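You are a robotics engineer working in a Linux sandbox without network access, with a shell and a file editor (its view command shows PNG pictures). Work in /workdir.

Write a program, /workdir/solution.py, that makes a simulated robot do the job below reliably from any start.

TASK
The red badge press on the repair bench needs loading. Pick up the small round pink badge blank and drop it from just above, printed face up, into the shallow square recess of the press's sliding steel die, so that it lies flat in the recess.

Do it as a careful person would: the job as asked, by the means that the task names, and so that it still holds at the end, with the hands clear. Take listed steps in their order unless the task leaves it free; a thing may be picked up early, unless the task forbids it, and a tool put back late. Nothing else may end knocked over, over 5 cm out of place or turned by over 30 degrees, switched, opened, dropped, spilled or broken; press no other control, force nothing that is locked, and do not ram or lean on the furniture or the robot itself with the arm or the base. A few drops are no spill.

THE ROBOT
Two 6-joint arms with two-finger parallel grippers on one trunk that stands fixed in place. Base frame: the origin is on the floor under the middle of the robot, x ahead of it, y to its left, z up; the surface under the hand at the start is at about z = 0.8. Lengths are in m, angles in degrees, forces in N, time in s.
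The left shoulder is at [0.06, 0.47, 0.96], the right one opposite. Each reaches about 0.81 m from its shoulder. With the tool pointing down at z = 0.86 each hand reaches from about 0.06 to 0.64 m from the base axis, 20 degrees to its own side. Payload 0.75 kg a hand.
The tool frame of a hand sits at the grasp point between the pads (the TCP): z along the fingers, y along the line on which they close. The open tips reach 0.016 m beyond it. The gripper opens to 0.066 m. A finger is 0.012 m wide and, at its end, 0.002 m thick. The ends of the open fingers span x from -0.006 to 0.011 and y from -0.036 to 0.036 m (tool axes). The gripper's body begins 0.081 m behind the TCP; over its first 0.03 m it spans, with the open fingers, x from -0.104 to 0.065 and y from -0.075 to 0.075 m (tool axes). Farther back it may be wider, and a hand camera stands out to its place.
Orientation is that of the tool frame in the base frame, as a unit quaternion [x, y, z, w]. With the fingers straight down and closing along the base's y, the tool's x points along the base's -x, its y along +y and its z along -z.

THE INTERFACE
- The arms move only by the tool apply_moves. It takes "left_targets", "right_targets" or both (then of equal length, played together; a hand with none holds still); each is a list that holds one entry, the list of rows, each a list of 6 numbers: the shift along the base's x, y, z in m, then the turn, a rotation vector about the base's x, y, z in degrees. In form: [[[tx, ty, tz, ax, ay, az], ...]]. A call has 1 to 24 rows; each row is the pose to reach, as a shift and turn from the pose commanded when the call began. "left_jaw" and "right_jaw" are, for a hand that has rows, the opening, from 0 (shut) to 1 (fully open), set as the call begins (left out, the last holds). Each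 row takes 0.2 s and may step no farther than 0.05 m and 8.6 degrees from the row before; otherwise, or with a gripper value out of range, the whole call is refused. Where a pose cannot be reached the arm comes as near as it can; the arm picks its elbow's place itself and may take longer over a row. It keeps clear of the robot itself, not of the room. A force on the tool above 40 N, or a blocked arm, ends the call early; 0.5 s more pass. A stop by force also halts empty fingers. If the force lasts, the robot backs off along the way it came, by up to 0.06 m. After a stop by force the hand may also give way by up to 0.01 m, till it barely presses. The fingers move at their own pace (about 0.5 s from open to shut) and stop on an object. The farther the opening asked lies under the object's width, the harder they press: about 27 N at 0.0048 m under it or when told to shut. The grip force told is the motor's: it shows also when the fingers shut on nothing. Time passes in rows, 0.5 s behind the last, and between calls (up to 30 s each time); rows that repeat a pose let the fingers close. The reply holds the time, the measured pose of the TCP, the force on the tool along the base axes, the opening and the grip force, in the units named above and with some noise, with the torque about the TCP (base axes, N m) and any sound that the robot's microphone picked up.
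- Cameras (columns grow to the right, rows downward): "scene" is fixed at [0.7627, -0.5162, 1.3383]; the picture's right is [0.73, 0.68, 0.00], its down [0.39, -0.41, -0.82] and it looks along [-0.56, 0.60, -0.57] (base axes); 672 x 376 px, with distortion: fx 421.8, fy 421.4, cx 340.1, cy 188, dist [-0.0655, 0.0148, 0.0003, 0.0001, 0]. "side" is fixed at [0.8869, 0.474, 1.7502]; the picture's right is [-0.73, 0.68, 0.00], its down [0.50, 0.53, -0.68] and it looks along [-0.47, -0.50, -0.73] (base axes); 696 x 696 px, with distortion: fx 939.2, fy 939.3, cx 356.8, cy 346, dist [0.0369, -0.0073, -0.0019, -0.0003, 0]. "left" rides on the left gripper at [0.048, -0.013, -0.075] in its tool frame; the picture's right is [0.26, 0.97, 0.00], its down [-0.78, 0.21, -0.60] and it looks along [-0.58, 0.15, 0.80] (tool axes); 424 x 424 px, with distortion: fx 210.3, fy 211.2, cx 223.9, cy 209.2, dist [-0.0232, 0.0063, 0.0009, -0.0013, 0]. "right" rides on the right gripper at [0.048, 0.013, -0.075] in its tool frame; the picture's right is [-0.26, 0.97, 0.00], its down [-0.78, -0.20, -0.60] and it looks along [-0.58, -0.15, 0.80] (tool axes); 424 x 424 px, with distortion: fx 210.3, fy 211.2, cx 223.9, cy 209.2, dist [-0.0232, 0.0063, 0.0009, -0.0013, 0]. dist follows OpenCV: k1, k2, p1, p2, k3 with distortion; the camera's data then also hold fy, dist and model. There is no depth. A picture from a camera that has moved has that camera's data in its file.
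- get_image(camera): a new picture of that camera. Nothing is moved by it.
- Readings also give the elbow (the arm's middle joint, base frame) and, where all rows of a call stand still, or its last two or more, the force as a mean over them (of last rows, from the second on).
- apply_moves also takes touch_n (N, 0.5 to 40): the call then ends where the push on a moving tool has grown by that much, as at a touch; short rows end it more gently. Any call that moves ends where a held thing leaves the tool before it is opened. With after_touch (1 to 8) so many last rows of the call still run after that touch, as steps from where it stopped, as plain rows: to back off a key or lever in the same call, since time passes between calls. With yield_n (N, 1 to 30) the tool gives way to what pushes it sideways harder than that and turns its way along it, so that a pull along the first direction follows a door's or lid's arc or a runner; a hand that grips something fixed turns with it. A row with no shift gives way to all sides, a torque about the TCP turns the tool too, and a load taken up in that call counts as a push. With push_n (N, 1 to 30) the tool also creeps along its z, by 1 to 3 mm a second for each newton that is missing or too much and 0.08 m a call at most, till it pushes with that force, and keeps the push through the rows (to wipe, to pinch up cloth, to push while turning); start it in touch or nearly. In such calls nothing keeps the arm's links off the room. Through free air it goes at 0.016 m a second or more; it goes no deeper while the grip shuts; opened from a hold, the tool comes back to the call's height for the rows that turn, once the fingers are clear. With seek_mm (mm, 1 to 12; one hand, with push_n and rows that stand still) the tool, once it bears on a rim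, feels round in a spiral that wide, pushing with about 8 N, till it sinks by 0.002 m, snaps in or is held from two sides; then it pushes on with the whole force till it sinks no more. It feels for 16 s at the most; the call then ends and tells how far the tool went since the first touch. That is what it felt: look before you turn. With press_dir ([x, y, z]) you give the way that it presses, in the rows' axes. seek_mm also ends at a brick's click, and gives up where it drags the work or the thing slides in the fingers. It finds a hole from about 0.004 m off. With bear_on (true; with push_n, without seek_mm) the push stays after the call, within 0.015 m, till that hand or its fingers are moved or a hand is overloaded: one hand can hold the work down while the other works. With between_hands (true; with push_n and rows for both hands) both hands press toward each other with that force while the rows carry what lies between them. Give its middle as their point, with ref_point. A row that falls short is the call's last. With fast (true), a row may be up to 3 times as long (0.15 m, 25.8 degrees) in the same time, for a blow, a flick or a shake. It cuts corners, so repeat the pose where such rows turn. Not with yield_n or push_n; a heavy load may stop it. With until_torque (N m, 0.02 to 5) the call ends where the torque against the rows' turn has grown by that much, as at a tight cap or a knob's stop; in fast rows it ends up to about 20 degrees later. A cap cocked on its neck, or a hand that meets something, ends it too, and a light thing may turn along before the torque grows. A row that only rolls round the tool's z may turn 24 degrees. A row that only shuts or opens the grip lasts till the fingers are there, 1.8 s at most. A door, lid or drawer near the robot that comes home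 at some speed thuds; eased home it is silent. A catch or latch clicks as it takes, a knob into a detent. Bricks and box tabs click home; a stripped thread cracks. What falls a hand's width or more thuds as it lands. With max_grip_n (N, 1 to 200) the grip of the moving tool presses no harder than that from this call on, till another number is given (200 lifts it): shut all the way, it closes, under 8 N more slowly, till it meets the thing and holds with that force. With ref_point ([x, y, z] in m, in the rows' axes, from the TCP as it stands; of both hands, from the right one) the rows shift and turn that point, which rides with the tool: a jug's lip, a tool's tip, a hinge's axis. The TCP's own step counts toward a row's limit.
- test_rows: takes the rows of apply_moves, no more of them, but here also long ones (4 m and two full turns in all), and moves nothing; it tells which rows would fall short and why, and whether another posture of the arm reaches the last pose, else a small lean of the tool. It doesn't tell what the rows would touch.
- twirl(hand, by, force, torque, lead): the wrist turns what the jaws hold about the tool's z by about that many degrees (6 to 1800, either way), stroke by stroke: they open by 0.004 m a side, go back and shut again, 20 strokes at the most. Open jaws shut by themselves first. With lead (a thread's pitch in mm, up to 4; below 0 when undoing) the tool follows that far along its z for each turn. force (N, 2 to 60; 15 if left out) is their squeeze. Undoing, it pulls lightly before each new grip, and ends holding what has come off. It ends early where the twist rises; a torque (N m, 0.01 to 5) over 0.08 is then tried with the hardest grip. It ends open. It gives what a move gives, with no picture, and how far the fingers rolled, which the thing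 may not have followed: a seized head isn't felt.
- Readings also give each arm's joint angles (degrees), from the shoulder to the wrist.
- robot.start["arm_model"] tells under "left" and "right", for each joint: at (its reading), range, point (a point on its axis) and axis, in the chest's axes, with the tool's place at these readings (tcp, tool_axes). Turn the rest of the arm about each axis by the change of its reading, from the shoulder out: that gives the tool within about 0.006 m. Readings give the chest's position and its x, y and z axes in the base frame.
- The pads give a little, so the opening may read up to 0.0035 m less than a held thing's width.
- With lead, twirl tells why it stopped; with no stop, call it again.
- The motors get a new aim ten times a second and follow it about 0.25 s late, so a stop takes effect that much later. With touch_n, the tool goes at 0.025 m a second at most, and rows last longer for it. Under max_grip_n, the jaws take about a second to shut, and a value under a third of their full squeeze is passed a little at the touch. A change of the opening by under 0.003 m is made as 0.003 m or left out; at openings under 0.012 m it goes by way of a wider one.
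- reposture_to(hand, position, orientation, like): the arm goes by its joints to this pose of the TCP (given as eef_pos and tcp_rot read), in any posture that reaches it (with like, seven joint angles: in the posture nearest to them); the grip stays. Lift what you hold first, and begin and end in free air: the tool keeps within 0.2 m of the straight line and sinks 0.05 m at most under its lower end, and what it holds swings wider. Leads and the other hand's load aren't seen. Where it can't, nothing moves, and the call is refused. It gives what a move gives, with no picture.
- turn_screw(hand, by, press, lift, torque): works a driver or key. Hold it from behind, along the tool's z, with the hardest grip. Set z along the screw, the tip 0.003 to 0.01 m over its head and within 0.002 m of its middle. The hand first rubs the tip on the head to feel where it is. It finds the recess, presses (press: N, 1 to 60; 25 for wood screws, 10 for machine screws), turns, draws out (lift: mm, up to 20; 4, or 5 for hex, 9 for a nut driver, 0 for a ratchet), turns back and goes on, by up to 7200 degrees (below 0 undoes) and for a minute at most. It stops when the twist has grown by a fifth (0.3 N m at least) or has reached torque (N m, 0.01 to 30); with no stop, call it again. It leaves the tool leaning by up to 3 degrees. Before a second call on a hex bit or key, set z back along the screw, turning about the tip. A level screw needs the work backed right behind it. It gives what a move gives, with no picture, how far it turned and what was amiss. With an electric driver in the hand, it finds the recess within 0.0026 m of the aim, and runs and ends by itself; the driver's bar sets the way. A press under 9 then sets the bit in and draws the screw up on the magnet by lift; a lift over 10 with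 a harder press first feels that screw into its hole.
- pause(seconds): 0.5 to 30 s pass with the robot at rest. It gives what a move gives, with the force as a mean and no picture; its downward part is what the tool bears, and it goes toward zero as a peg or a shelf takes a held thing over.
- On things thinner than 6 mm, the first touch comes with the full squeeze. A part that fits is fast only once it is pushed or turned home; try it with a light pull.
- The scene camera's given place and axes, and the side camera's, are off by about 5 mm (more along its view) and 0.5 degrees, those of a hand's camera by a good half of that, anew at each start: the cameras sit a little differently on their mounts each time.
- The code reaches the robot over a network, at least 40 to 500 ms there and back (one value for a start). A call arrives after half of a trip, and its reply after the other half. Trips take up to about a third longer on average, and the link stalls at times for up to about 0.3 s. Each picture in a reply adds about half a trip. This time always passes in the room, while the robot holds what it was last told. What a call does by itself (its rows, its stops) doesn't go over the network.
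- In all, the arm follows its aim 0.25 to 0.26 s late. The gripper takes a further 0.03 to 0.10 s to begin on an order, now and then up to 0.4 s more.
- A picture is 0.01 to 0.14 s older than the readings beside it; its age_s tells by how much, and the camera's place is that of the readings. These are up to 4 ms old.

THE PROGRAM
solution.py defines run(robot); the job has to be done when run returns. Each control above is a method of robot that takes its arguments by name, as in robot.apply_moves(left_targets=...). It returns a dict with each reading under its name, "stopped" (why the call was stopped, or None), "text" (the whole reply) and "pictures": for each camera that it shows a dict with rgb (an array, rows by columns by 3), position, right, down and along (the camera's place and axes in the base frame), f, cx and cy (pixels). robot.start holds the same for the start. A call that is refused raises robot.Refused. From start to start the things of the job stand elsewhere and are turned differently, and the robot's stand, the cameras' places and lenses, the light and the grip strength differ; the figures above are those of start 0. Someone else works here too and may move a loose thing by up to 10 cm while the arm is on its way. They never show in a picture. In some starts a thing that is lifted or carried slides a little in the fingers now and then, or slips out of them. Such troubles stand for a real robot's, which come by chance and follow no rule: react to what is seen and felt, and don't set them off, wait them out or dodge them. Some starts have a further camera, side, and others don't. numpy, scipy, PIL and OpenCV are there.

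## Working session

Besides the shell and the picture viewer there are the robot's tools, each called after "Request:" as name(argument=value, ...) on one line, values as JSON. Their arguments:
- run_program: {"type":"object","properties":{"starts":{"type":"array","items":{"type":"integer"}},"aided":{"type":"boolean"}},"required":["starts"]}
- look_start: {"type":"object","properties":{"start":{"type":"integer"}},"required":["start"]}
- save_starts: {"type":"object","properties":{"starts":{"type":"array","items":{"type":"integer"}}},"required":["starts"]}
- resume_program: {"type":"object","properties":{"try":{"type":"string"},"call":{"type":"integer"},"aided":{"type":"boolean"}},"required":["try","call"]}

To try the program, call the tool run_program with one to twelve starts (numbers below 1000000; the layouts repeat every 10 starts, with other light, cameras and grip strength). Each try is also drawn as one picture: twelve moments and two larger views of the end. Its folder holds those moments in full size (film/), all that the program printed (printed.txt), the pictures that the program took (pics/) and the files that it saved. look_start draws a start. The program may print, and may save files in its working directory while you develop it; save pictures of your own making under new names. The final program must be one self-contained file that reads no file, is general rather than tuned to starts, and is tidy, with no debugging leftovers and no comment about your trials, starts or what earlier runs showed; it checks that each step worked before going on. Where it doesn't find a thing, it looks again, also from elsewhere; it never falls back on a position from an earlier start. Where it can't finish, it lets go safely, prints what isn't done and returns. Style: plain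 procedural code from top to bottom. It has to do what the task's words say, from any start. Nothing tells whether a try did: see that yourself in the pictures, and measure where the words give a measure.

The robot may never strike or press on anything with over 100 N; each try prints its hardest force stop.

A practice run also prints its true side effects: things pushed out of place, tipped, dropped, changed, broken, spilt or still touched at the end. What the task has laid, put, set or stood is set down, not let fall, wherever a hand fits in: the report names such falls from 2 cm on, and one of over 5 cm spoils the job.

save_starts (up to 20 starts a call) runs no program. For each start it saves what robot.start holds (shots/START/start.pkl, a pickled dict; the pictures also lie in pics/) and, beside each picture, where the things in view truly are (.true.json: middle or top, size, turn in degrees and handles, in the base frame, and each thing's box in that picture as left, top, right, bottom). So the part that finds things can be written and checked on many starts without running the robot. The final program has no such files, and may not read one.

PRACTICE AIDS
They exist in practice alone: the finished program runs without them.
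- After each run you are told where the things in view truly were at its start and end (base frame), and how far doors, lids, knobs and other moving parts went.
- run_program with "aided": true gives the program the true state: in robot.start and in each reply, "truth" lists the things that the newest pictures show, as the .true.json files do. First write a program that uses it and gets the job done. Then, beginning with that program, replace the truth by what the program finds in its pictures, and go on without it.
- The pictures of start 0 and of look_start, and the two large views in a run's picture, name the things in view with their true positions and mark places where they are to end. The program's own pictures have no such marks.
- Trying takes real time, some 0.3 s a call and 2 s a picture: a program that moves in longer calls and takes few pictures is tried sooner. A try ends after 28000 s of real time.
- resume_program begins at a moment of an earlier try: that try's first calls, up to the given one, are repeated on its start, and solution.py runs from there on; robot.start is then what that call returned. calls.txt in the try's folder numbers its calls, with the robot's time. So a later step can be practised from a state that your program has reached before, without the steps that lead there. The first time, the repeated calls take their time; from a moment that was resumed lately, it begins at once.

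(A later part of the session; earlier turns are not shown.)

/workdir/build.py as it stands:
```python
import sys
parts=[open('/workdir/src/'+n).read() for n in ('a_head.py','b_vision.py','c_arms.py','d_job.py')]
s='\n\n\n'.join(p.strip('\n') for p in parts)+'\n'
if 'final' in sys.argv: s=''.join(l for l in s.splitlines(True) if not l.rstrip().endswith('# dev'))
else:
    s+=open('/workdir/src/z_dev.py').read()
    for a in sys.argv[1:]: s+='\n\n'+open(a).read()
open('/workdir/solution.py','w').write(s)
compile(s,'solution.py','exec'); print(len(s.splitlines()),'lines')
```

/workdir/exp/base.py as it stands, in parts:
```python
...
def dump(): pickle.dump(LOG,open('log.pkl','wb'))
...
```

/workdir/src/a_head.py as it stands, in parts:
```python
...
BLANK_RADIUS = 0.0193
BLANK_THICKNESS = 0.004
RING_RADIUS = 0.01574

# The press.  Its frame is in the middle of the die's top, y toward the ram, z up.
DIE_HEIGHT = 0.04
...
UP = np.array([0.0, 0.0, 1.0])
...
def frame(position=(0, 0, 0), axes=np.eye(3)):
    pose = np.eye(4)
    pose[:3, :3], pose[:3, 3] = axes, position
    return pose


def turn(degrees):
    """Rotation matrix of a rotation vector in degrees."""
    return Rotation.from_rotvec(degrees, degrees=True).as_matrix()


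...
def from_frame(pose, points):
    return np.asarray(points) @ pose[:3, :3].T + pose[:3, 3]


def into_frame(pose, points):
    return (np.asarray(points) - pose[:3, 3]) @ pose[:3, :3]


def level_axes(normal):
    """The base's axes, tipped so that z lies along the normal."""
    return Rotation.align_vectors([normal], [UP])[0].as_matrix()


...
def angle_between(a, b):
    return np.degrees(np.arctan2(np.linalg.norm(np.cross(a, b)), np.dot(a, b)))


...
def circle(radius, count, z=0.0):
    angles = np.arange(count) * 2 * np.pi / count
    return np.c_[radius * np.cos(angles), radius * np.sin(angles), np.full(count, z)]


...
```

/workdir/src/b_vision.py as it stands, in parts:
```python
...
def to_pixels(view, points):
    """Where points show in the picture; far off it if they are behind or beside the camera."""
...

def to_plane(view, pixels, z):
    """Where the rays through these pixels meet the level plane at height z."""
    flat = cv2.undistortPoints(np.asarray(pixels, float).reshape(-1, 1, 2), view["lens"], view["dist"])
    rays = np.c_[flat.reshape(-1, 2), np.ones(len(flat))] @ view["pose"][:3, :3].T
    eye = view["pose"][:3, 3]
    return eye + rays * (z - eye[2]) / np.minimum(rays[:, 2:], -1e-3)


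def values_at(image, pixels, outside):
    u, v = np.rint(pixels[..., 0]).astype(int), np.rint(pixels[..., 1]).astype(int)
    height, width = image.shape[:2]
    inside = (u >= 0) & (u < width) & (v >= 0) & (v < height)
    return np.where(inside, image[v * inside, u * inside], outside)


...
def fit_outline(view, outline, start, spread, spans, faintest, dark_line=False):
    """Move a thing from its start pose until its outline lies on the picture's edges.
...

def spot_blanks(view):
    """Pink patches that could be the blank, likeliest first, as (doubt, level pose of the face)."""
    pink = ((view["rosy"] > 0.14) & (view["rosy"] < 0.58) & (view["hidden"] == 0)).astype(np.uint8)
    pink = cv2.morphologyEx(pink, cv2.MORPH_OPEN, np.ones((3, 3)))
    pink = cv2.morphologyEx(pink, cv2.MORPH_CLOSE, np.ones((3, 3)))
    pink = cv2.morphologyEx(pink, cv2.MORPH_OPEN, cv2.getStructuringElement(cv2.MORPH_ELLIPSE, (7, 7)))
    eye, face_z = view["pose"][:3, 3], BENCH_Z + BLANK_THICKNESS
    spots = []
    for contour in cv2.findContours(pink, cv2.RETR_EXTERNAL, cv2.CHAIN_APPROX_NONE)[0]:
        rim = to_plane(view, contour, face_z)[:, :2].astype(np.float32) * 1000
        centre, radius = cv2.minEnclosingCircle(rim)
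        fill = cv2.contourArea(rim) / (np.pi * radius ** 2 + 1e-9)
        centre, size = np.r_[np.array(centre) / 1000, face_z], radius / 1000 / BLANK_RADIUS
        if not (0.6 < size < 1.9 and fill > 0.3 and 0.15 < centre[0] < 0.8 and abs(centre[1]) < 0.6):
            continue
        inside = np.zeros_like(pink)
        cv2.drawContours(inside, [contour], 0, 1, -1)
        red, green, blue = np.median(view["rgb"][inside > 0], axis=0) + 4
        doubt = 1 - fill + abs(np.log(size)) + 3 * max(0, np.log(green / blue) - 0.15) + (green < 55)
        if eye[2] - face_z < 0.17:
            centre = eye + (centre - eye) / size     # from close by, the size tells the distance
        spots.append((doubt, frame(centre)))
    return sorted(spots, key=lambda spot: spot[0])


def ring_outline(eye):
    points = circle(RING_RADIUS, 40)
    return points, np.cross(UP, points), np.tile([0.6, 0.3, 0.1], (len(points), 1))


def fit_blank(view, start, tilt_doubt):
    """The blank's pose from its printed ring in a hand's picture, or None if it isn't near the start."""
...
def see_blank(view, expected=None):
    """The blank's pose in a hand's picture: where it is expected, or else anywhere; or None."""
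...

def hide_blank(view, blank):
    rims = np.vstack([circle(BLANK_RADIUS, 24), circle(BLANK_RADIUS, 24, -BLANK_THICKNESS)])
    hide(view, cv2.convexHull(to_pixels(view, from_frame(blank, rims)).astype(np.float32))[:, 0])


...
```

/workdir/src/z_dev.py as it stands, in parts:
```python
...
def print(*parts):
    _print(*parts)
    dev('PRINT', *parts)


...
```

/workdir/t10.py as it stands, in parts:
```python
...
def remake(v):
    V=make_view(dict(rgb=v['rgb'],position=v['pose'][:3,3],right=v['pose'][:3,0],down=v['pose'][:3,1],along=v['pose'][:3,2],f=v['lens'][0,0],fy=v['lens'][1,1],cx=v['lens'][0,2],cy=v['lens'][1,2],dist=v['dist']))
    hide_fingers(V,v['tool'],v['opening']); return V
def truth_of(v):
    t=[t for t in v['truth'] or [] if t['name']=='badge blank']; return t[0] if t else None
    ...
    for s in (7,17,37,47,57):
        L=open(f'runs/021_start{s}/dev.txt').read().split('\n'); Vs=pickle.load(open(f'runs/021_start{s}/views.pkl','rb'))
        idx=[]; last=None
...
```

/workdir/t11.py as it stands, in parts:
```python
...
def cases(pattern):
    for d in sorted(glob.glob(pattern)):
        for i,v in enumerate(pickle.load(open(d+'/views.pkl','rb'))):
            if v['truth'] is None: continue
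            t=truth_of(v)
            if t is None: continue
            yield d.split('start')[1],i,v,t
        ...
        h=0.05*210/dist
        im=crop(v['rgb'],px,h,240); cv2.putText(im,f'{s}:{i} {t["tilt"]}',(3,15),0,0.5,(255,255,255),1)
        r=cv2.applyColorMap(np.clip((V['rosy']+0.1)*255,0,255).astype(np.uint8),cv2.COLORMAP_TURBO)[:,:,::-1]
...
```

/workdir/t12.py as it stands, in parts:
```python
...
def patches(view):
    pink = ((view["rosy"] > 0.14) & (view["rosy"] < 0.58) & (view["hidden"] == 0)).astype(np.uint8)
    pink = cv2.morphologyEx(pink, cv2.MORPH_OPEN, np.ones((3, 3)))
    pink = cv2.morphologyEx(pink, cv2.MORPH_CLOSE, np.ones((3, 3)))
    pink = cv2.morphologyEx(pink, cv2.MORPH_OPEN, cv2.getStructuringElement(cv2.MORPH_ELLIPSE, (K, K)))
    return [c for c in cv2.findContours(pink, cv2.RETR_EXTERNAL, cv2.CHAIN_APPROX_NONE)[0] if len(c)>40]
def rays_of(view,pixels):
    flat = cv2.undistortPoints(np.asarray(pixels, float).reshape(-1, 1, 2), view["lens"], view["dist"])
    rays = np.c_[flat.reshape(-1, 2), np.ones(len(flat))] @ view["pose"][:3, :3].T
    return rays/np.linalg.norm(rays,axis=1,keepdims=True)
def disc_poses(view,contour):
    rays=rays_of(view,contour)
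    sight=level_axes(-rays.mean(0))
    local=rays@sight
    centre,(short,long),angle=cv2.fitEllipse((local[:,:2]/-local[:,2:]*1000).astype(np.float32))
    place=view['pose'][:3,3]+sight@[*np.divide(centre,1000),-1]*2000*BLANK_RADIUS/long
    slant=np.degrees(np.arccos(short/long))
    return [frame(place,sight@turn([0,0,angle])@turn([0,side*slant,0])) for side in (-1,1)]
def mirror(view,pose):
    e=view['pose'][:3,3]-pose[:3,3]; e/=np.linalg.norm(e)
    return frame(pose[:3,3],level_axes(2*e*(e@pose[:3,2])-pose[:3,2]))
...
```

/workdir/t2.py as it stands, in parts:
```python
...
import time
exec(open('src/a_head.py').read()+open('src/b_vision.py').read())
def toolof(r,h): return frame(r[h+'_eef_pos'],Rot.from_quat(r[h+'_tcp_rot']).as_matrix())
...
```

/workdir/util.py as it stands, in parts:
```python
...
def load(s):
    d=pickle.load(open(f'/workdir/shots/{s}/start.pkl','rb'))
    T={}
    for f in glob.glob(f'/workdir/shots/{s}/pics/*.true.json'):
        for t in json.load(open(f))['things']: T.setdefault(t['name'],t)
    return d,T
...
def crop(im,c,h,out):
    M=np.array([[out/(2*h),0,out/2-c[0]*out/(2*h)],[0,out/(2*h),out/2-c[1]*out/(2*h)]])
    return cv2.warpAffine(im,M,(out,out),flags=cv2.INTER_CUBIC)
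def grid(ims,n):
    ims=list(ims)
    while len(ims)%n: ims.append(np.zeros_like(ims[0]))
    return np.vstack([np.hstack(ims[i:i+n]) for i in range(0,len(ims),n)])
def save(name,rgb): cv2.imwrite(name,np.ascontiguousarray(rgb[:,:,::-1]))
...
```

```bash
cd /workdir && cat > t13.py <<'E'
from t12 import *
todo=[('17',31),('17',46),('17',87),('37',39),('37',40),('37',42),('47',20),('47',25),('7',22),('7',50)]
ims=[]
for s,i in todo:
    v=pickle.load(open(f'runs/021_start{s}/views.pkl','rb'))[i]; V=remake(v); t=truth_of(v); c=np.array(t['centre']); px=to_pixels(V,c); dist=np.linalg.norm(c-V['pose'][:3,3])
    h=0.035*210/dist; S=240/(2*h)
    im=crop(v['rgb'],px,h,240).copy(); T=lambda p:((p-px)*S+120).round().astype(np.int32)
    for cn in patches(V):
        if cv2.pointPolygonTest(cn,tuple(px),True)<-10: continue
        cv2.polylines(im,[T(cn[:,0])],True,(0,255,0))
        for p in disc_poses(V,cn):
            widest = np.clip(0.003 * 210 / into_frame(V['pose'],p[:3,3])[2], 2, 6)
            pose, in_sight, misses = fit_outline(V, ring_outline, p, np.array([.006,.006,.008,15,15,0]), np.linspace(widest, 1.5, 6), 1.0, dark_line=True)
            face = to_pixels(V, from_frame(pose, circle(0.0135, len(in_sight))[in_sight]))
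            rgb=[np.median(values_at(V["rgb"][..., channel], face, 0)) + 4 for channel in range(3)]
            print(s,i,t['tilt'],round(angle_between(p[:3,2],UP)),round(angle_between(pose[:3,2],UP)),np.mean(misses<.35),np.mean(misses<.5),in_sight.mean(),np.round([rgb[0]/rgb[1],rgb[1]/rgb[2]],2))
        for q in T(to_pixels(V,from_frame(pose,circle(RING_RADIUS,20)))): cv2.circle(im,q,1,(0,255,255),-1)
    cv2.putText(im,f'{s}:{i} {t["tilt"]}',(3,15),0,0.5,(255,255,255),1); ims.append(im)
save('m_a.png',grid(ims,5))
E
python t13.py
```

```text
17 31 27 103 98 0.2 0.25 1.0 [1.52 1.17]
17 31 27 11 5 0.3 0.35 1.0 [1.55 1.12]
17 46 27 158 153 0.3 0.425 1.0 [1.5  1.12]
17 46 27 16 22 0.325 0.4 1.0 [1.48 1.14]
17 87 27 61 39 1.0 1.0 1.0 [1.47 1.13]
17 87 27 11 12 0.55 0.55 1.0 [1.5  1.13]
37 39 56 56 56 0.15 0.15 1.0 [1.97 1.25]
37 39 56 67 72 0.2 0.275 1.0 [1.9  1.23]
37 40 56 57 54 0.175 0.225 1.0 [1.93 1.25]
37 40 56 69 72 0.225 0.35 1.0 [1.94 1.25]
47 25 40 129 120 0.35 0.4 1.0 [1.96 1.32]
47 25 40 21 28 0.175 0.275 1.0 [1.96 1.23]
7 22 14 22 41 0.525 0.55 1.0 [1.55 1.11]
7 22 14 64 63 0.55 0.625 1.0 [1.54 1.11]
7 50 5 57 85 0.525 0.6 1.0 [1.55 1.12]
7 50 5 51 30 0.525 0.575 1.0 [1.57 1.12]
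```

View /workdir/m_a.png

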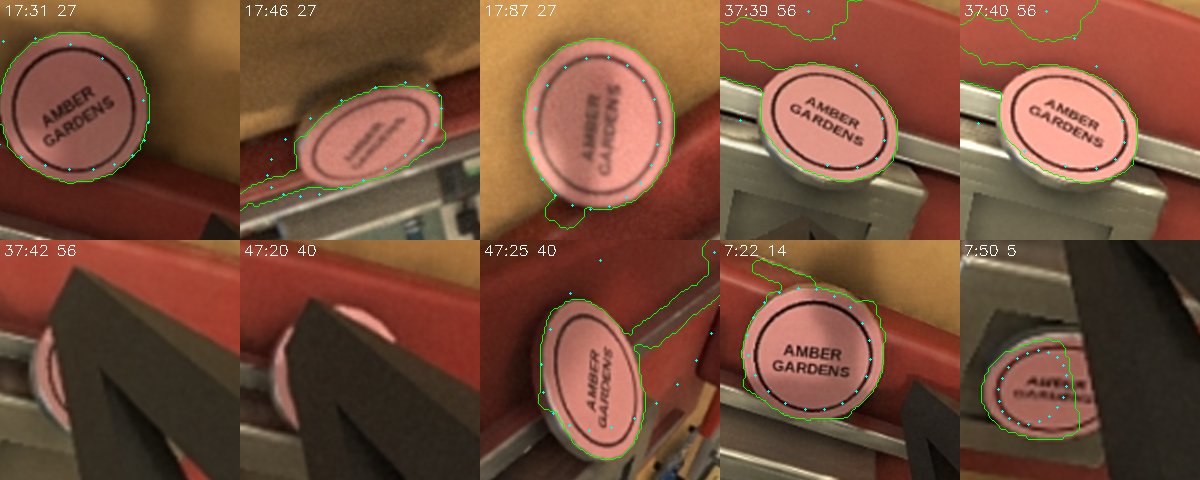

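```bash
cd /workdir && cat > t14.py <<'E'
from t12 import *
def ring_starts(view):
    red=view['rgb'][...,0]
    printed = red < FR*cv2.morphologyEx(red, cv2.MORPH_CLOSE, np.ones((5, 5)))
    pink = ((view["rosy"] > 0.14) & (view["rosy"] < 0.58) & ~printed).astype(np.uint8)
    count,labels,stats,_=cv2.connectedComponentsWithStats(pink,connectivity=4)
    poses=[]
    for label in np.flatnonzero(stats[1:,cv2.CC_STAT_AREA]>120)+1:
        hull=cv2.convexHull(cv2.findNonZero((labels==label).astype(np.uint8)))
        if len(hull)<10 or stats[label,4]<0.5*cv2.contourArea(hull): continue
        rays=rays_of(view,hull)
        sight=level_axes(-rays.mean(0)); local=rays@sight
        centre,(short,long),angle=cv2.fitEllipse((local[:,:2]/-local[:,2:]*1000).astype(np.float32))
        place=view['pose'][:3,3]+sight@[*np.divide(centre,1000),-1]*2000*RR/long
        slant=np.degrees(np.arccos(short/long))
        poses+=[frame(place,sight@turn([0,0,angle])@turn([0,side*slant,0])) for side in (-1,1)]
    return poses
RR=0.015
if __name__=='__main__':
  C=[];seen=set()
  for s,i,v,t in cases('runs/0[12][0-46]_*'):
        c=np.array(t['centre']); V=remake(v); px=to_pixels(V,c); dist=np.linalg.norm(c-V['pose'][:3,3])
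        if not (30<px[0]<394 and 30<px[1]<394) or dist>0.3 or t['tilt']>90: continue
        if values_at(V['hidden'],to_pixels(V,c+circle(.015,12)),1).any(): continue
        key=(s,t['tilt']//4,tuple((px/25).round()),round(dist*50))
        if key in seen: continue
        seen.add(key); C.append((s,i,V,t,c,dist))
  for FR in (0.8,0.86,0.92):
    ok=0;miss=[];ns=0;t0=time.time();both=0
    for s,i,V,t,c,dist in C:
        out=[];S=ring_starts(V);ns+=len(S)
        for p in S:
            q=fit_blank(V,p,15.)
            if q is not None: q=fit_blank(V,q,15.)
            if q is not None: out.append(q)
        good=any(abs(angle_between(q[:3,2],UP)-t['tilt'])<8 for q in out)
        ok+=good
        if not good: miss.append((s,i,t['tilt'],round(dist,2).item(),len(out),see_blank(V) is not None))
    print(FR,len(C),ok,ns/len(C),round((time.time()-t0)/len(C),2),miss[:25])
E
python t14.py
```

```text
0.8 176 168 7.113636363636363 0.1 [('9', 5, 0, 0.17, 0, True), ('65', 5, 0, 0.18, 0, True), ('65', 8, 0, 0.13, 0, True), ('17', 8, 0, 0.12, 0, True), ('17', 10, 0, 0.11, 0, True), ('17', 15, 2, 0.1, 0, True), ('17', 45, 27, 0.13, 0, False), ('17', 46, 27, 0.13, 0, False)]
0.86 176 172 7.670454545454546 0.11 [('9', 5, 0, 0.17, 0, True), ('65', 5, 0, 0.18, 0, True), ('17', 45, 27, 0.13, 0, False), ('17', 46, 27, 0.13, 0, False)]
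0.92 176 174 8.045454545454545 0.12 [('17', 45, 27, 0.13, 0, False), ('17', 46, 27, 0.13, 0, False)]
```

```bash
cd /workdir && cat > t15.py <<'E'
import t14
from t14 import *
t14.FR=0.9
def sample(im,px): return cv2.remap(im,px[None].astype(np.float32),None,cv2.INTER_LINEAR)[0]
def rim_score(view,pose,r0,r1,mode):
    px=[to_pixels(view,from_frame(pose,circle(r,60))) for r in (r0,r1)]
    ok=values_at(view['hidden'],px[1],1)==0
    if mode==0:
        a,b=(sample(view['rosy'],p)[ok] for p in px); m=np.median(a)
        return np.mean(np.minimum(abs(b-m),.25))-np.mean(np.minimum(abs(a-m),.25))
    a,b=(np.log(sample(view['rgb'],p)[ok]+4) for p in px)
    if mode==1: return np.mean(np.minimum(np.linalg.norm(a-b,axis=1),0.5))
    if mode==2: return np.mean(np.sqrt(np.linalg.norm(a-b,axis=1)))
if __name__=='__main__':
  C=[];seen=set()
  for s,i,v,t in cases('runs/0[12][0-46]_*'):
        c=np.array(t['centre']); V=remake(v); px=to_pixels(V,c); dist=np.linalg.norm(c-V['pose'][:3,3])
        if not (30<px[0]<394 and 30<px[1]<394) or dist>0.3 or t['tilt']>90: continue
        key=(s,t['tilt']//4,tuple((px/15).round()),round(dist*100))
        if key in seen: continue
        seen.add(key)
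        for p in ring_starts(V):
            q=fit_blank(V,p,15.)
            if q is not None: q=fit_blank(V,q,15.)
            if q is not None: break
        else: continue
        m=fit_blank(V,mirror(V,q),15.)
        if m is not None: m=fit_blank(V,m,15.)
        if m is None: print('no mirror',s,i,t['tilt'],round(angle_between(q[:3,2],UP))); continue
        e=[abs(angle_between(p[:3,2],UP)-t['tilt']) for p in (q,m)]
        if abs(e[0]-e[1])<8: continue
        C.append((s,i,V,t,dist,*((q,m) if e[0]<e[1] else (m,q))))
  print(len(C),sum(c[3]['tilt']>10 for c in C))
  for mode in (0,1,2):
    for r0,r1 in ((.0185,.020),(.0183,.0197),(.0188,.0198),(.018,.0205)):
        d=np.array([rim_score(V,g,r0,r1,mode)-rim_score(V,b,r0,r1,mode) for s,i,V,t,dist,g,b in C])
        print(mode,r0,r1,(d<0).sum(),[(c[0],c[1],c[3]['tilt'],round(c[4],2).item(),round(x,3).item()) for c,x in zip(C,d) if x<0][:7])
E
python t15.py
```

```text
no mirror 3 0 0 4
no mirror 11 5 0 60
no mirror 71 16 4 79
no mirror 71 17 1 76
no mirror 7 54 5 9
273 50
0 0.0185 0.02 10 [('1', 21, 0, 0.14, -0.00800000037997961), ('2', 35, 0, 0.14, -0.010999999940395355), ('4', 23, 0, 0.14, -0.009999999776482582), ('11', 21, 0, 0.14, -0.013000000268220901), ('13', 21, 0, 0.13, -0.006000000052154064), ('7', 19, 0, 0.14, -0.0010000000474974513), ('9', 6, 0, 0.19, -0.0)]
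0 0.0183 0.0197 27 [('1', 20, 0, 0.12, -0.007000000216066837), ('1', 21, 0, 0.14, -0.014000000432133675), ('2', 34, 0, 0.12, -0.0020000000949949026), ('2', 35, 0, 0.14, -0.014999999664723873), ('4', 22, 0, 0.12, -0.013000000268220901), ('4', 23, 0, 0.14, -0.009999999776482582), ('5', 17, 0, 0.14, -0.00800000037997961)]
0 0.0188 0.0198 26 [('1', 20, 0, 0.12, -0.010999999940395355), ('1', 21, 0, 0.14, -0.009999999776482582), ('2', 34, 0, 0.12, -0.0020000000949949026), ('2', 35, 0, 0.14, -0.00800000037997961), ('4', 22, 0, 0.12, -0.02500000037252903), ('4', 23, 0, 0.14, -0.019999999552965164), ('5', 17, 0, 0.14, -0.007000000216066837)]
0 0.018 0.0205 5 [('17', 31, 27, 0.14, -0.0010000000474974513), ('17', 59, 27, 0.13, -0.0010000000474974513), ('47', 106, 40, 0.2, -0.0010000000474974513), ('47', 132, 40, 0.17, -0.0010000000474974513), ('7', 49, 5, 0.23, -0.00800000037997961)]
1 0.0185 0.02 4 [('9', 6, 0, 0.19, -0.00800000037997961), ('47', 28, 40, 0.17, -0.010999999940395355), ('47', 30, 40, 0.2, -0.006000000052154064), ('47', 132, 40, 0.17, -0.003000000026077032)]
1 0.0183 0.0197 4 [('9', 6, 0, 0.19, -0.0020000000949949026), ('47', 28, 40, 0.17, -0.003000000026077032), ('47', 30, 40, 0.2, -0.006000000052154064), ('7', 17, 14, 0.14, -0.004000000189989805)]
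1 0.0188 0.0198 4 [('9', 6, 0, 0.19, -0.009999999776482582), ('47', 30, 40, 0.2, -0.006000000052154064), ('47', 106, 40, 0.2, -0.0020000000949949026), ('47', 132, 40, 0.17, -0.003000000026077032)]
1 0.018 0.0205 10 [('13', 7, 0, 0.13, -0.0010000000474974513), ('8', 13, 0, 0.12, -0.0), ('9', 6, 0, 0.19, -0.0020000000949949026), ('47', 14, 40, 0.13, -0.0), ('47', 28, 40, 0.17, -0.003000000026077032), ('47', 30, 40, 0.2, -0.0010000000474974513), ('47', 106, 40, 0.2, -0.0010000000474974513)]
2 0.0185 0.02 3 [('9', 6, 0, 0.19, -0.02199999988079071), ('17', 33, 27, 0.19, -0.008999999612569809), ('17', 47, 27, 0.2, -0.008999999612569809)]
2 0.0183 0.0197 5 [('9', 6, 0, 0.19, -0.009999999776482582), ('17', 33, 27, 0.19, -0.004999999888241291), ('17', 47, 27, 0.2, -0.00800000037997961), ('47', 104, 40, 0.16, -0.004000000189989805), ('7', 49, 5, 0.23, -0.02800000086426735)]
2 0.0188 0.0198 3 [('9', 6, 0, 0.19, -0.02500000037252903), ('17', 33, 27, 0.19, -0.00800000037997961), ('17', 47, 27, 0.2, -0.01600000075995922)]
2 0.018 0.0205 8 [('8', 14, 0, 0.13, -0.003000000026077032), ('9', 6, 0, 0.19, -0.010999999940395355), ('17', 17, 0, 0.14, -0.0020000000949949026), ('17', 33, 27, 0.19, -0.0010000000474974513), ('17', 47, 27, 0.2, -0.0010000000474974513), ('7', 7, 0, 0.13, -0.006000000052154064), ('7', 17, 14, 0.14, -0.003000000026077032)]
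```

```bash
cd /workdir && python - <<'E'
p='src/b_vision.py'; s=open(p).read()
old=s[s.index('def to_plane('):s.index('def values_at(')]
new='''def to_rays(view, pixels):
    flat = cv2.undistortPoints(np.asarray(pixels, float).reshape(-1, 1, 2), view["lens"], view["dist"])
    return np.c_[flat.reshape(-1, 2), np.ones(len(flat))] @ view["pose"][:3, :3].T


def to_plane(view, pixels, z):
    """Where the rays through these pixels meet the level plane at height z."""
    eye, rays = view["pose"][:3, 3], to_rays(view, pixels)
    return eye + rays * (z - eye[2]) / np.minimum(rays[:, 2:], -1e-3)


'''
s=s.replace(old,new)
s=s.replace('''def spot_blanks(view):
    """Pink patches that could be the blank, likeliest first, as (doubt, level pose of the face)."""
    pink = ((view["rosy"] > 0.14) & (view["rosy"] < 0.58) & (view["hidden"] == 0)).astype(np.uint8)
    pink = cv2.morphologyEx(pink, cv2.MORPH_OPEN, np.ones((3, 3)))
''','''def pink_pixels(view):
    return ((view["rosy"] > 0.14) & (view["rosy"] < 0.58) & (view["hidden"] == 0)).astype(np.uint8)


def spot_blanks(view):
    """Pink patches that could be the blank, likeliest first, as (doubt, level pose of the face)."""
    pink = cv2.morphologyEx(pink_pixels(view), cv2.MORPH_OPEN, np.ones((3, 3)))
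''')
old=s[s.index('def ring_outline('):s.index('def hide_blank(')]
new='''def mirrored(view, blank):
    """The other pose in which a disc shows the same ellipse."""
    sight = view["pose"][:3, 3] - blank[:3, 3]
    return frame(blank[:3, 3], turn(180 * sight / np.linalg.norm(sight)) @ blank[:3, :3])


def spot_rings(view):
    """Poses, at any tilt, in which the blank's printed ring would enclose a pink patch of the picture."""
    red = view["rgb"][..., 0]
    unprinted = red > 0.9 * cv2.morphologyEx(red, cv2.MORPH_CLOSE, np.ones((5, 5)))
    _, labels, stats, _ = cv2.connectedComponentsWithStats(pink_pixels(view) * unprinted, connectivity=4)
    areas, poses = stats[:, cv2.CC_STAT_AREA], []
    for label in np.flatnonzero(areas > 120)[1:]:
        hull = cv2.convexHull(cv2.findNonZero((labels == label).astype(np.uint8)))
        if len(hull) < 10 or areas[label] < 0.5 * cv2.contourArea(hull):
            continue
        sight = level_axes(-to_rays(view, hull).mean(0))
        rays = to_rays(view, hull) @ sight
        centre, (short, long), angle = cv2.fitEllipse(np.float32(-rays[:, :2] / rays[:, 2:]))
        if short > 0.25 * long:
            place = view["pose"][:3, 3] + sight @ [*centre, -1] * 1.9 * RING_RADIUS / long
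            slant = np.degrees(np.arccos(short / long))
            poses += [frame(place, sight @ turn([0, 0, angle]) @ turn([0, side * slant, 0])) for side in (-1, 1)]
    return poses


def ring_outline(eye):
    points = circle(RING_RADIUS, 40)
    return points, np.cross(UP, points), np.tile([0.6, 0.3, 0.1], (len(points), 1))


def fit_blank(view, pose):
    """The blank's pose from its printed ring in a hand's picture, or None if it isn't near the pose given."""
    spread = np.array([0.006, 0.006, 0.008, 10, 10, 0])
    depth = max(into_frame(view["pose"], pose[:3, 3])[2], 0.05)
    spans = np.linspace(np.clip(0.003 * view["lens"][0, 0] / depth, 2, 6), 1.5, 6)
    for _ in range(2):
        pose, in_sight, misses = fit_outline(view, ring_outline, pose, spread, spans, 1.0, dark_line=True)
        if np.mean(misses < 0.35) < max(0.55, 0.88 * in_sight.mean()):
            return None
    face = to_pixels(view, from_frame(pose, circle(0.0135, len(in_sight))[in_sight]))
    red, green, blue = (np.median(values_at(view["rgb"][..., channel], face, 0)) + 4 for channel in range(3))
    if not (1.15 < red / green < 1.8 and green / blue < 1.3 and angle_between(pose[:3, 2], UP) < 72):
        return None
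    return frame(pose[:3, 3], level_axes(pose[:3, 2]))


def fit_blanks(view, starts):
    return [pose for pose in (fit_blank(view, start) for start in starts) if pose is not None]


def rim_contrast(view, blank):
    """How much the colour changes across the rim in this pose.  It tells a pose from its mirrored one."""
    rims = [to_pixels(view, from_frame(blank, circle(BLANK_RADIUS + step, 60))) for step in (-0.0008, 0.0007)]
    inner, outer = np.log(cv2.remap(view["rgb"], np.float32(rims), None, cv2.INTER_LINEAR) + 4)
    in_sight = values_at(view["hidden"], rims[1], 1) == 0
    return np.sqrt(np.linalg.norm(inner - outer, axis=1))[in_sight].sum() / max(1, in_sight.sum())


def see_blank(view, expected=None):
    """The blank's pose in a hand's picture: where it is expected, or else anywhere; or None."""
    poses = [] if expected is None else fit_blanks(view, [expected])
    if not poses:
        shifts = np.vstack([np.zeros(3), circle(0.004, 6)])
        level = [frame(spot[:3, 3] + shift) for _, spot in spot_blanks(view)[:3] for shift in shifts]
        poses = fit_blanks(view, spot_rings(view) + level)
    poses += fit_blanks(view, [mirrored(view, pose) for pose in poses])
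    return max(poses, key=lambda pose: rim_contrast(view, pose) + 0.06 * (angle_between(pose[:3, 2], UP) < LEVEL_TILT),
               default=None)


'''
s=s.replace(old,new); open(p,'w').write(s)
p='src/a_head.py'; s=open(p).read()
s=s.replace('''RING_RADIUS = 0.01574
''','''RING_RADIUS = 0.01574
LEVEL_TILT = 10.0       # a level blank may seem to tilt by up to so many degrees, as the arms read coarsely
''')
open(p,'w').write(s)
E
cp solution.py old_solution.py; python build.py
cat > t16.py <<'E'
from t11 import *
OLD={}; exec(open('old_solution.py').read(),OLD)
import multiprocessing as mp
def one(d):
    out=[]; prev=None
    Vs=pickle.load(open(d+'/views.pkl','rb'))
    for i,v in enumerate(Vs):
        V=remake(v); t=truth_of(v) if v.get('truth') else None
        t0=time.time(); b=see_blank(V); dt=time.time()-t0
        o=OLD['see_blank'](V)
        e=o if o is not None else b
        if e is None: be=oe=None
        else:
            e=e@frame([.001,-.001,.001],turn([2,1,0])); be=see_blank(V,e); oe=OLD['see_blank'](V,e)
        out.append((d[5:],i,v['name'],t,b,o,be,oe,dt,V['pose'][:3,3],v.get('truth') is not None))
    return out
if __name__=='__main__':
    cv2.setNumThreads(1)
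    R=sum(mp.Pool(8).map(one,sorted(glob.glob('runs/01[3-6]_*')+glob.glob('runs/02*_*'))),[])
    pickle.dump(R,open('t16.pkl','wb'))
E
nproc; time OMP_NUM_THREADS=1 OPENBLAS_NUM_THREADS=1 python t16.py
cat > t17.py <<'E'
from t11 import *
R=pickle.load(open('t16.pkl','rb')); tl=lambda p:round(angle_between(p[:3,2],UP))
print(len(R),'mean t',np.mean([r[8] for r in R]),'max',max(r[8] for r in R))
print('new only',sum(r[4] is not None and r[5] is None for r in R),'old only',[(r[0],r[1],tl(r[5]),r[3] and r[3]['tilt']) for r in R if r[4] is None and r[5] is not None])
for k in (4,6):
  print('wrong',k)
  for r in R:
    b=r[k]
    if b is None: continue
    if r[3] is None:
        if r[10] or tl(b)>10: print('  ',r[0],r[1],r[2],'no truth',tl(b),b[:3,3].round(3))
    elif abs(tl(b)-r[3]['tilt'])>8 or np.linalg.norm(b[:3,3]-r[3]['centre'])>0.02: print('  ',r[0],r[1],tl(b),r[3]['tilt'],(b[:3,3]-r[3]['centre']).round(3),np.linalg.norm(b[:3,3]-r[9]).round(2))
D=np.array([[np.linalg.norm((r[6]-r[7])[:3,3])*1e3,angle_between(r[6][:3,2],r[7][:3,2])] for r in R if r[6] is not None and r[7] is not None and not r[0].startswith('021')])
print(np.percentile(D,[50,90,99,100],axis=0))
E
python t17.py
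```

```text
1099 lines
2
1218 mean t 1.198299931187935 max 3.209791421890259
new only 155 old only []
wrong 4
   016_start27 2 17 0 [ 0.377  0.188 -0.004] 0.66
   016_start27 4 16 0 [0.407 0.485 0.01 ] 0.77
   021_start17 6 26 0 [ 0.005 -0.001 -0.003] 0.15
   021_start17 33 38 27 [ 0.004 -0.005  0.002] 0.19
   021_start17 40 39 27 [ 0.004 -0.005  0.003] 0.19
   021_start17 47 38 27 [ 0.004 -0.005  0.002] 0.2
   021_start17 51 39 27 [ 0.004 -0.005  0.002] 0.19
   021_start17 96 39 27 [ 0.004 -0.005  0.002] 0.19
   021_start37 51 37 56 [ 0.004 -0.007  0.004] 0.21
   021_start47 102 41 40 [-0.039 -0.117  0.048] 0.38
   021_start7 54 9 5 [-0.039 -0.01   0.036] 0.18
wrong 6
   016_start27 2 17 0 [ 0.38   0.185 -0.005] 0.67
   016_start27 4 16 0 [0.408 0.484 0.009] 0.77
   021_start17 6 26 0 [ 0.005 -0.001 -0.003] 0.15
   021_start17 33 38 27 [ 0.004 -0.005  0.002] 0.19
   021_start17 37 36 27 [ 0.004 -0.005  0.002] 0.19
   021_start17 40 39 27 [ 0.004 -0.005  0.003] 0.19
   021_start17 47 38 27 [ 0.004 -0.005  0.002] 0.2
   021_start17 51 39 27 [ 0.004 -0.005  0.002] 0.19
   021_start17 70 23 27 [0.125 0.037 0.021] 0.27
   021_start17 72 38 27 [ 0.004 -0.005  0.002] 0.19
   021_start17 96 39 27 [ 0.004 -0.005  0.002] 0.19
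   021_start17 103 36 27 [ 0.004 -0.005  0.002] 0.19
   021_start37 51 37 56 [ 0.004 -0.007  0.004] 0.21
   021_start47 27 56 40 [-0.029 -0.007  0.033] 0.15
   021_start47 51 53 40 [-0.029 -0.007  0.033] 0.15
   021_start47 65 40 40 [-0.029 -0.007  0.034] 0.15
   021_start47 68 40 40 [-0.028 -0.007  0.034] 0.15
   021_start47 71 54 40 [-0.029 -0.007  0.033] 0.15
   021_start47 81 55 40 [-0.028 -0.007  0.033] 0.15
   021_start47 84 54 40 [-0.029 -0.007  0.034] 0.15
   021_start47 102 41 40 [-0.04  -0.12   0.049] 0.37
   021_start47 106 56 40 [-0.029 -0.008  0.034] 0.15
   021_start47 115 53 40 [-0.029 -0.008  0.034] 0.15
   021_start47 118 39 40 [-0.029 -0.007  0.034] 0.15
   021_start47 131 55 40 [-0.029 -0.008  0.033] 0.15
   021_start7 54 9 5 [-0.039 -0.01   0.036] 0.18
[[0.0002 0.0007]
 [0.0013 0.0026]
 [0.0157 0.0123]
 [0.5674 0.0426]]
real	5m45.579s
user	10m56.910s
sys	0m1.278s
```

```bash
cd /workdir && python - <<'E'
p='src/b_vision.py'; s=open(p).read()
old=s[s.index('    face = to_pixels(view, from_frame(pose, circle(0.0135'):s.index('    return frame(pose[:3, 3], level_axes(pose[:3, 2]))')]
new='''    face, margin = (to_pixels(view, from_frame(pose, circle(RING_RADIUS + step, len(in_sight))[in_sight]))
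                    for step in (-0.0022, 0.0015))
    red, green, blue = (np.median(values_at(view["rgb"][..., channel], face, 0)) + 4 for channel in range(3))
    pink = 1.15 < red / green < 1.8 and green / blue < 1.3 and values_at(pink_pixels(view), margin, 0).mean() > 0.7
    if not pink or depth > 0.35 or angle_between(pose[:3, 2], UP) > 72:
        return None
'''
s=s.replace(old,new)
s=s.replace('''    if not poses:
        shifts = np.vstack([np.zeros(3), circle(0.004, 6)])
        level = [frame(spot[:3, 3] + shift) for _, spot in spot_blanks(view)[:3] for shift in shifts]
        poses = fit_blanks(view, spot_rings(view) + level)
''','''    poses = poses or fit_blanks(view, spot_rings(view))
    poses = poses or fit_blanks(view, [frame(spot[:3, 3] + shift)
                                       for _, spot in spot_blanks(view)[:2] for shift in circle(0.003, 5)])
''')
open(p,'w').write(s)
E
python build.py; sed -i 's/mp.Pool(8)/mp.Pool(2)/' t16.py; time OMP_NUM_THREADS=1 OPENBLAS_NUM_THREADS=1 python t16.py; python t17.py
```

```text
1100 lines
1218 mean t 0.1439200075976367 max 0.4259653091430664
new only 153 old only [('014_start11', 1, 1, None), ('014_start9', 6, 1, 0), ('015_start10', 1, 3, None), ('015_start16', 1, 3, None), ('015_start18', 0, 4, None), ('015_start20', 1, 2, None), ('015_start22', 1, 2, None), ('016_start27', 2, 17, 0), ('016_start27', 4, 16, 0), ('020_start98', 0, 6, None)]
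wrong 4
   021_start17 6 26 0 [ 0.005 -0.001 -0.003] 0.15
   021_start17 33 38 27 [ 0.004 -0.005  0.002] 0.19
   021_start17 40 39 27 [ 0.004 -0.005  0.003] 0.19
   021_start17 47 38 27 [ 0.004 -0.005  0.002] 0.2
   021_start17 51 39 27 [ 0.004 -0.005  0.002] 0.19
   021_start17 96 39 27 [ 0.004 -0.005  0.002] 0.19
   021_start37 51 37 56 [ 0.004 -0.007  0.004] 0.21
wrong 6
   021_start17 6 26 0 [ 0.005 -0.001 -0.003] 0.15
   021_start17 33 38 27 [ 0.004 -0.005  0.002] 0.19
   021_start17 37 36 27 [ 0.004 -0.005  0.002] 0.19
   021_start17 40 39 27 [ 0.004 -0.005  0.003] 0.19
   021_start17 47 38 27 [ 0.004 -0.005  0.002] 0.2
   021_start17 51 39 27 [ 0.004 -0.005  0.002] 0.19
   021_start17 70 23 27 [0.125 0.037 0.021] 0.27
   021_start17 72 38 27 [ 0.004 -0.005  0.002] 0.19
   021_start17 96 39 27 [ 0.004 -0.005  0.002] 0.19
   021_start17 103 36 27 [ 0.004 -0.005  0.002] 0.19
   021_start37 51 37 56 [ 0.004 -0.007  0.004] 0.21
[[0.0002 0.0007]
 [0.0011 0.0024]
 [0.0073 0.0124]
 [1.2834 0.3132]]
real	4m13.065s
user	6m26.662s
sys	0m0.727s
```

```bash
cd /workdir && cat > t18.py <<'E'
from t11 import *
R=pickle.load(open('t16.pkl','rb'))
ims=[]
todo=[('014_start9',6),('021_start17',6),('021_start17',70),('015_start18',0),('020_start98',0)]
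for r in R:
    if r[6] is not None and r[7] is not None and not r[0].startswith('021') and np.linalg.norm((r[6]-r[7])[:3,3])>1e-4: print(r[0],r[1],np.linalg.norm((r[6]-r[7])[:3,3]),np.linalg.norm(r[6][:3,3]-r[9]))
for d,i in todo:
    v=pickle.load(open(f'runs/{d}/views.pkl','rb'))[i]; V=remake(v); r=[r for r in R if r[0]==d and r[1]==i][0]
    p=r[6] if r[6] is not None else r[5]; px=to_pixels(V,p[:3,3]); dist=np.linalg.norm(p[:3,3]-V['pose'][:3,3])
    h=0.035*210/dist; S=240/(2*h); im=crop(v['rgb'],px,h,240).copy(); T=lambda p:((p-px)*S+120).round().astype(np.int32)
    for q in T(to_pixels(V,from_frame(p,circle(RING_RADIUS,20)))): cv2.circle(im,q,1,(0,255,255),-1)
    cv2.putText(im,f'{d[9:]}:{i} {dist:.2f}',(3,15),0,0.5,(255,255,255),1); ims.append(im)
save('m_a.png',grid(ims,5))
E
python t18.py
```

```text
014_start6 0 0.0012834150482926904 0.4432071561424069
015_start19 1 0.0006776215240689992 0.3788163609301509
015_start23 4 0.00010170862397345351 0.20467314535345488
```

View /workdir/m_a.png

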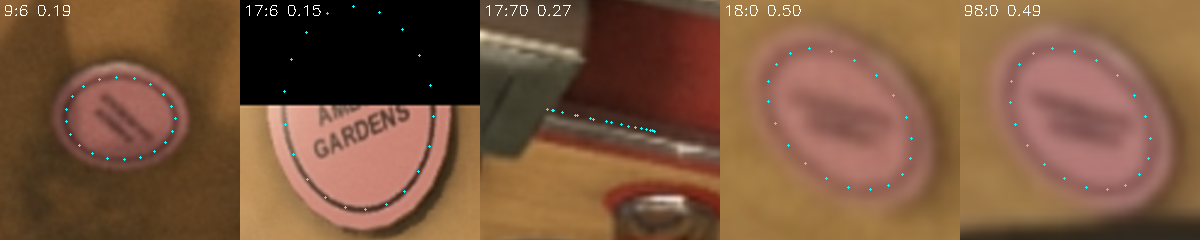

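```bash
cd /workdir && cat > t19.py <<'E'
from t11 import *
R=pickle.load(open('t16.pkl','rb')); cache={}; rows=[]
for r in R:
    p=r[5] if r[4] is None else r[4]
    if p is None or np.linalg.norm(p[:3,3]-r[9])>0.3: continue
    if r[0] not in cache: cache={r[0]:pickle.load(open(f'runs/{r[0]}/views.pkl','rb'))}
    V=remake(cache[r[0]][r[1]])
    f,m=(to_pixels(V,from_frame(p,circle(RING_RADIUS+s,40))) for s in (-.0022,.0015))
    ok=values_at(V['hidden'],to_pixels(V,from_frame(p,circle(RING_RADIUS,40))),1)==0
    f,m=f[ok],m[ok]
    rgb=[np.median(values_at(V['rgb'][...,c],f,0))+4 for c in range(3)]
    rows.append((r[0],r[1],r[2],values_at(pink_pixels(V),m,0).mean(),np.median(values_at(V['rosy'],f,0)),np.median(values_at(V['rosy'],m,0)),rgb[0],rgb[0]/rgb[1],rgb[1]/rgb[2]))
A=np.array([r[3:] for r in rows],float); print(np.percentile(A,[0,0.5,2,10,50,90,98,99.5,100],axis=0))
for k in np.argsort(A[:,0])[:6]: print(rows[k][:3],A[k])
E
python t19.py
```

```text
[[  0.725    0.2635   0.2545 107.       1.3961   1.    ]
 [  0.75     0.27     0.2626 108.905    1.4152   1.0096]
 [  0.8108   0.2867   0.2816 116.31     1.4288   1.0183]
 [  0.8571   0.342    0.3255 142.       1.4828   1.0431]
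 [  1.       0.3923   0.3715 179.       1.567    1.1037]
 [  1.       0.4285   0.4103 223.       1.6325   1.1272]
 [  1.       0.4458   0.4254 243.5      1.6603   1.1406]
 [  1.       0.45     0.4329 252.0475   1.6923   1.1471]
 [  1.       0.4541   0.4352 259.       1.7005   1.1695]]
('021_start17', 44, 'left') [  0.725    0.2635   0.2628 230.       1.4154   1.1092]
('021_start17', 60, 'left') [  0.75     0.2666   0.2637 223.       1.4249   1.0982]
('021_start17', 88, 'left') [  0.75     0.2672   0.2726 238.5      1.4196   1.1126]
('021_start17', 51, 'left') [  0.75     0.2759   0.2781 216.5      1.4385   1.1026]
('021_start17', 37, 'left') [  0.75     0.2742   0.2694 222.5      1.4127   1.121 ]
('021_start17', 47, 'left') [  0.75     0.2863   0.2703 210.       1.4237   1.1132]
```

```bash
cd /workdir && cat > t20.py <<'E'
from t11 import *
v=pickle.load(open('runs/014_start9/views.pkl','rb'))[6]; V=remake(v); t=truth_of(v); print(t)
for p in spot_rings(V)+[s for _,s in spot_blanks(V)]:
    if np.linalg.norm(p[:3,3]-t['centre'])>0.08: continue
    depth=into_frame(V['pose'],p[:3,3])[2]; spans = np.linspace(np.clip(0.003 * 210 / depth, 2, 6), 1.5, 6)
    q,ins,m=fit_outline(V, ring_outline, p, np.array([0.006, 0.006, 0.008, 10, 10, 0]), spans, 1.0, dark_line=True)
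    print(p[:3,3],round(angle_between(p[:3,2],UP)),q[:3,3],round(angle_between(q[:3,2],UP)),np.mean(m<.35),ins.mean())
print([(round(d,2),s[:3,3]) for d,s in spot_blanks(V)])
v=pickle.load(open('runs/021_start7/views.pkl','rb'))[6]
E
python t20.py
```

```text
{'name': 'badge blank', 'centre': [0.572, -0.201, 0.802], 'size': [0.039, 0.039, 0.004], 'yaw': -148.0, 'tilt': 0, 'foot_top_z': [0.8, 0.804]}
[ 0.5399 -0.1931  0.84  ] 2 [ 0.5451 -0.1939  0.8351] 4 0.925 1.0
[ 0.5399 -0.1931  0.84  ] 82 [ 0.544  -0.1937  0.8339] 80 0.925 1.0
[ 0.5636 -0.1968  0.8143] 0 [ 0.5741 -0.1984  0.8024] 1 1.0 1.0
[(np.float64(0.15), array([ 0.5636, -0.1968,  0.8143]))]
```

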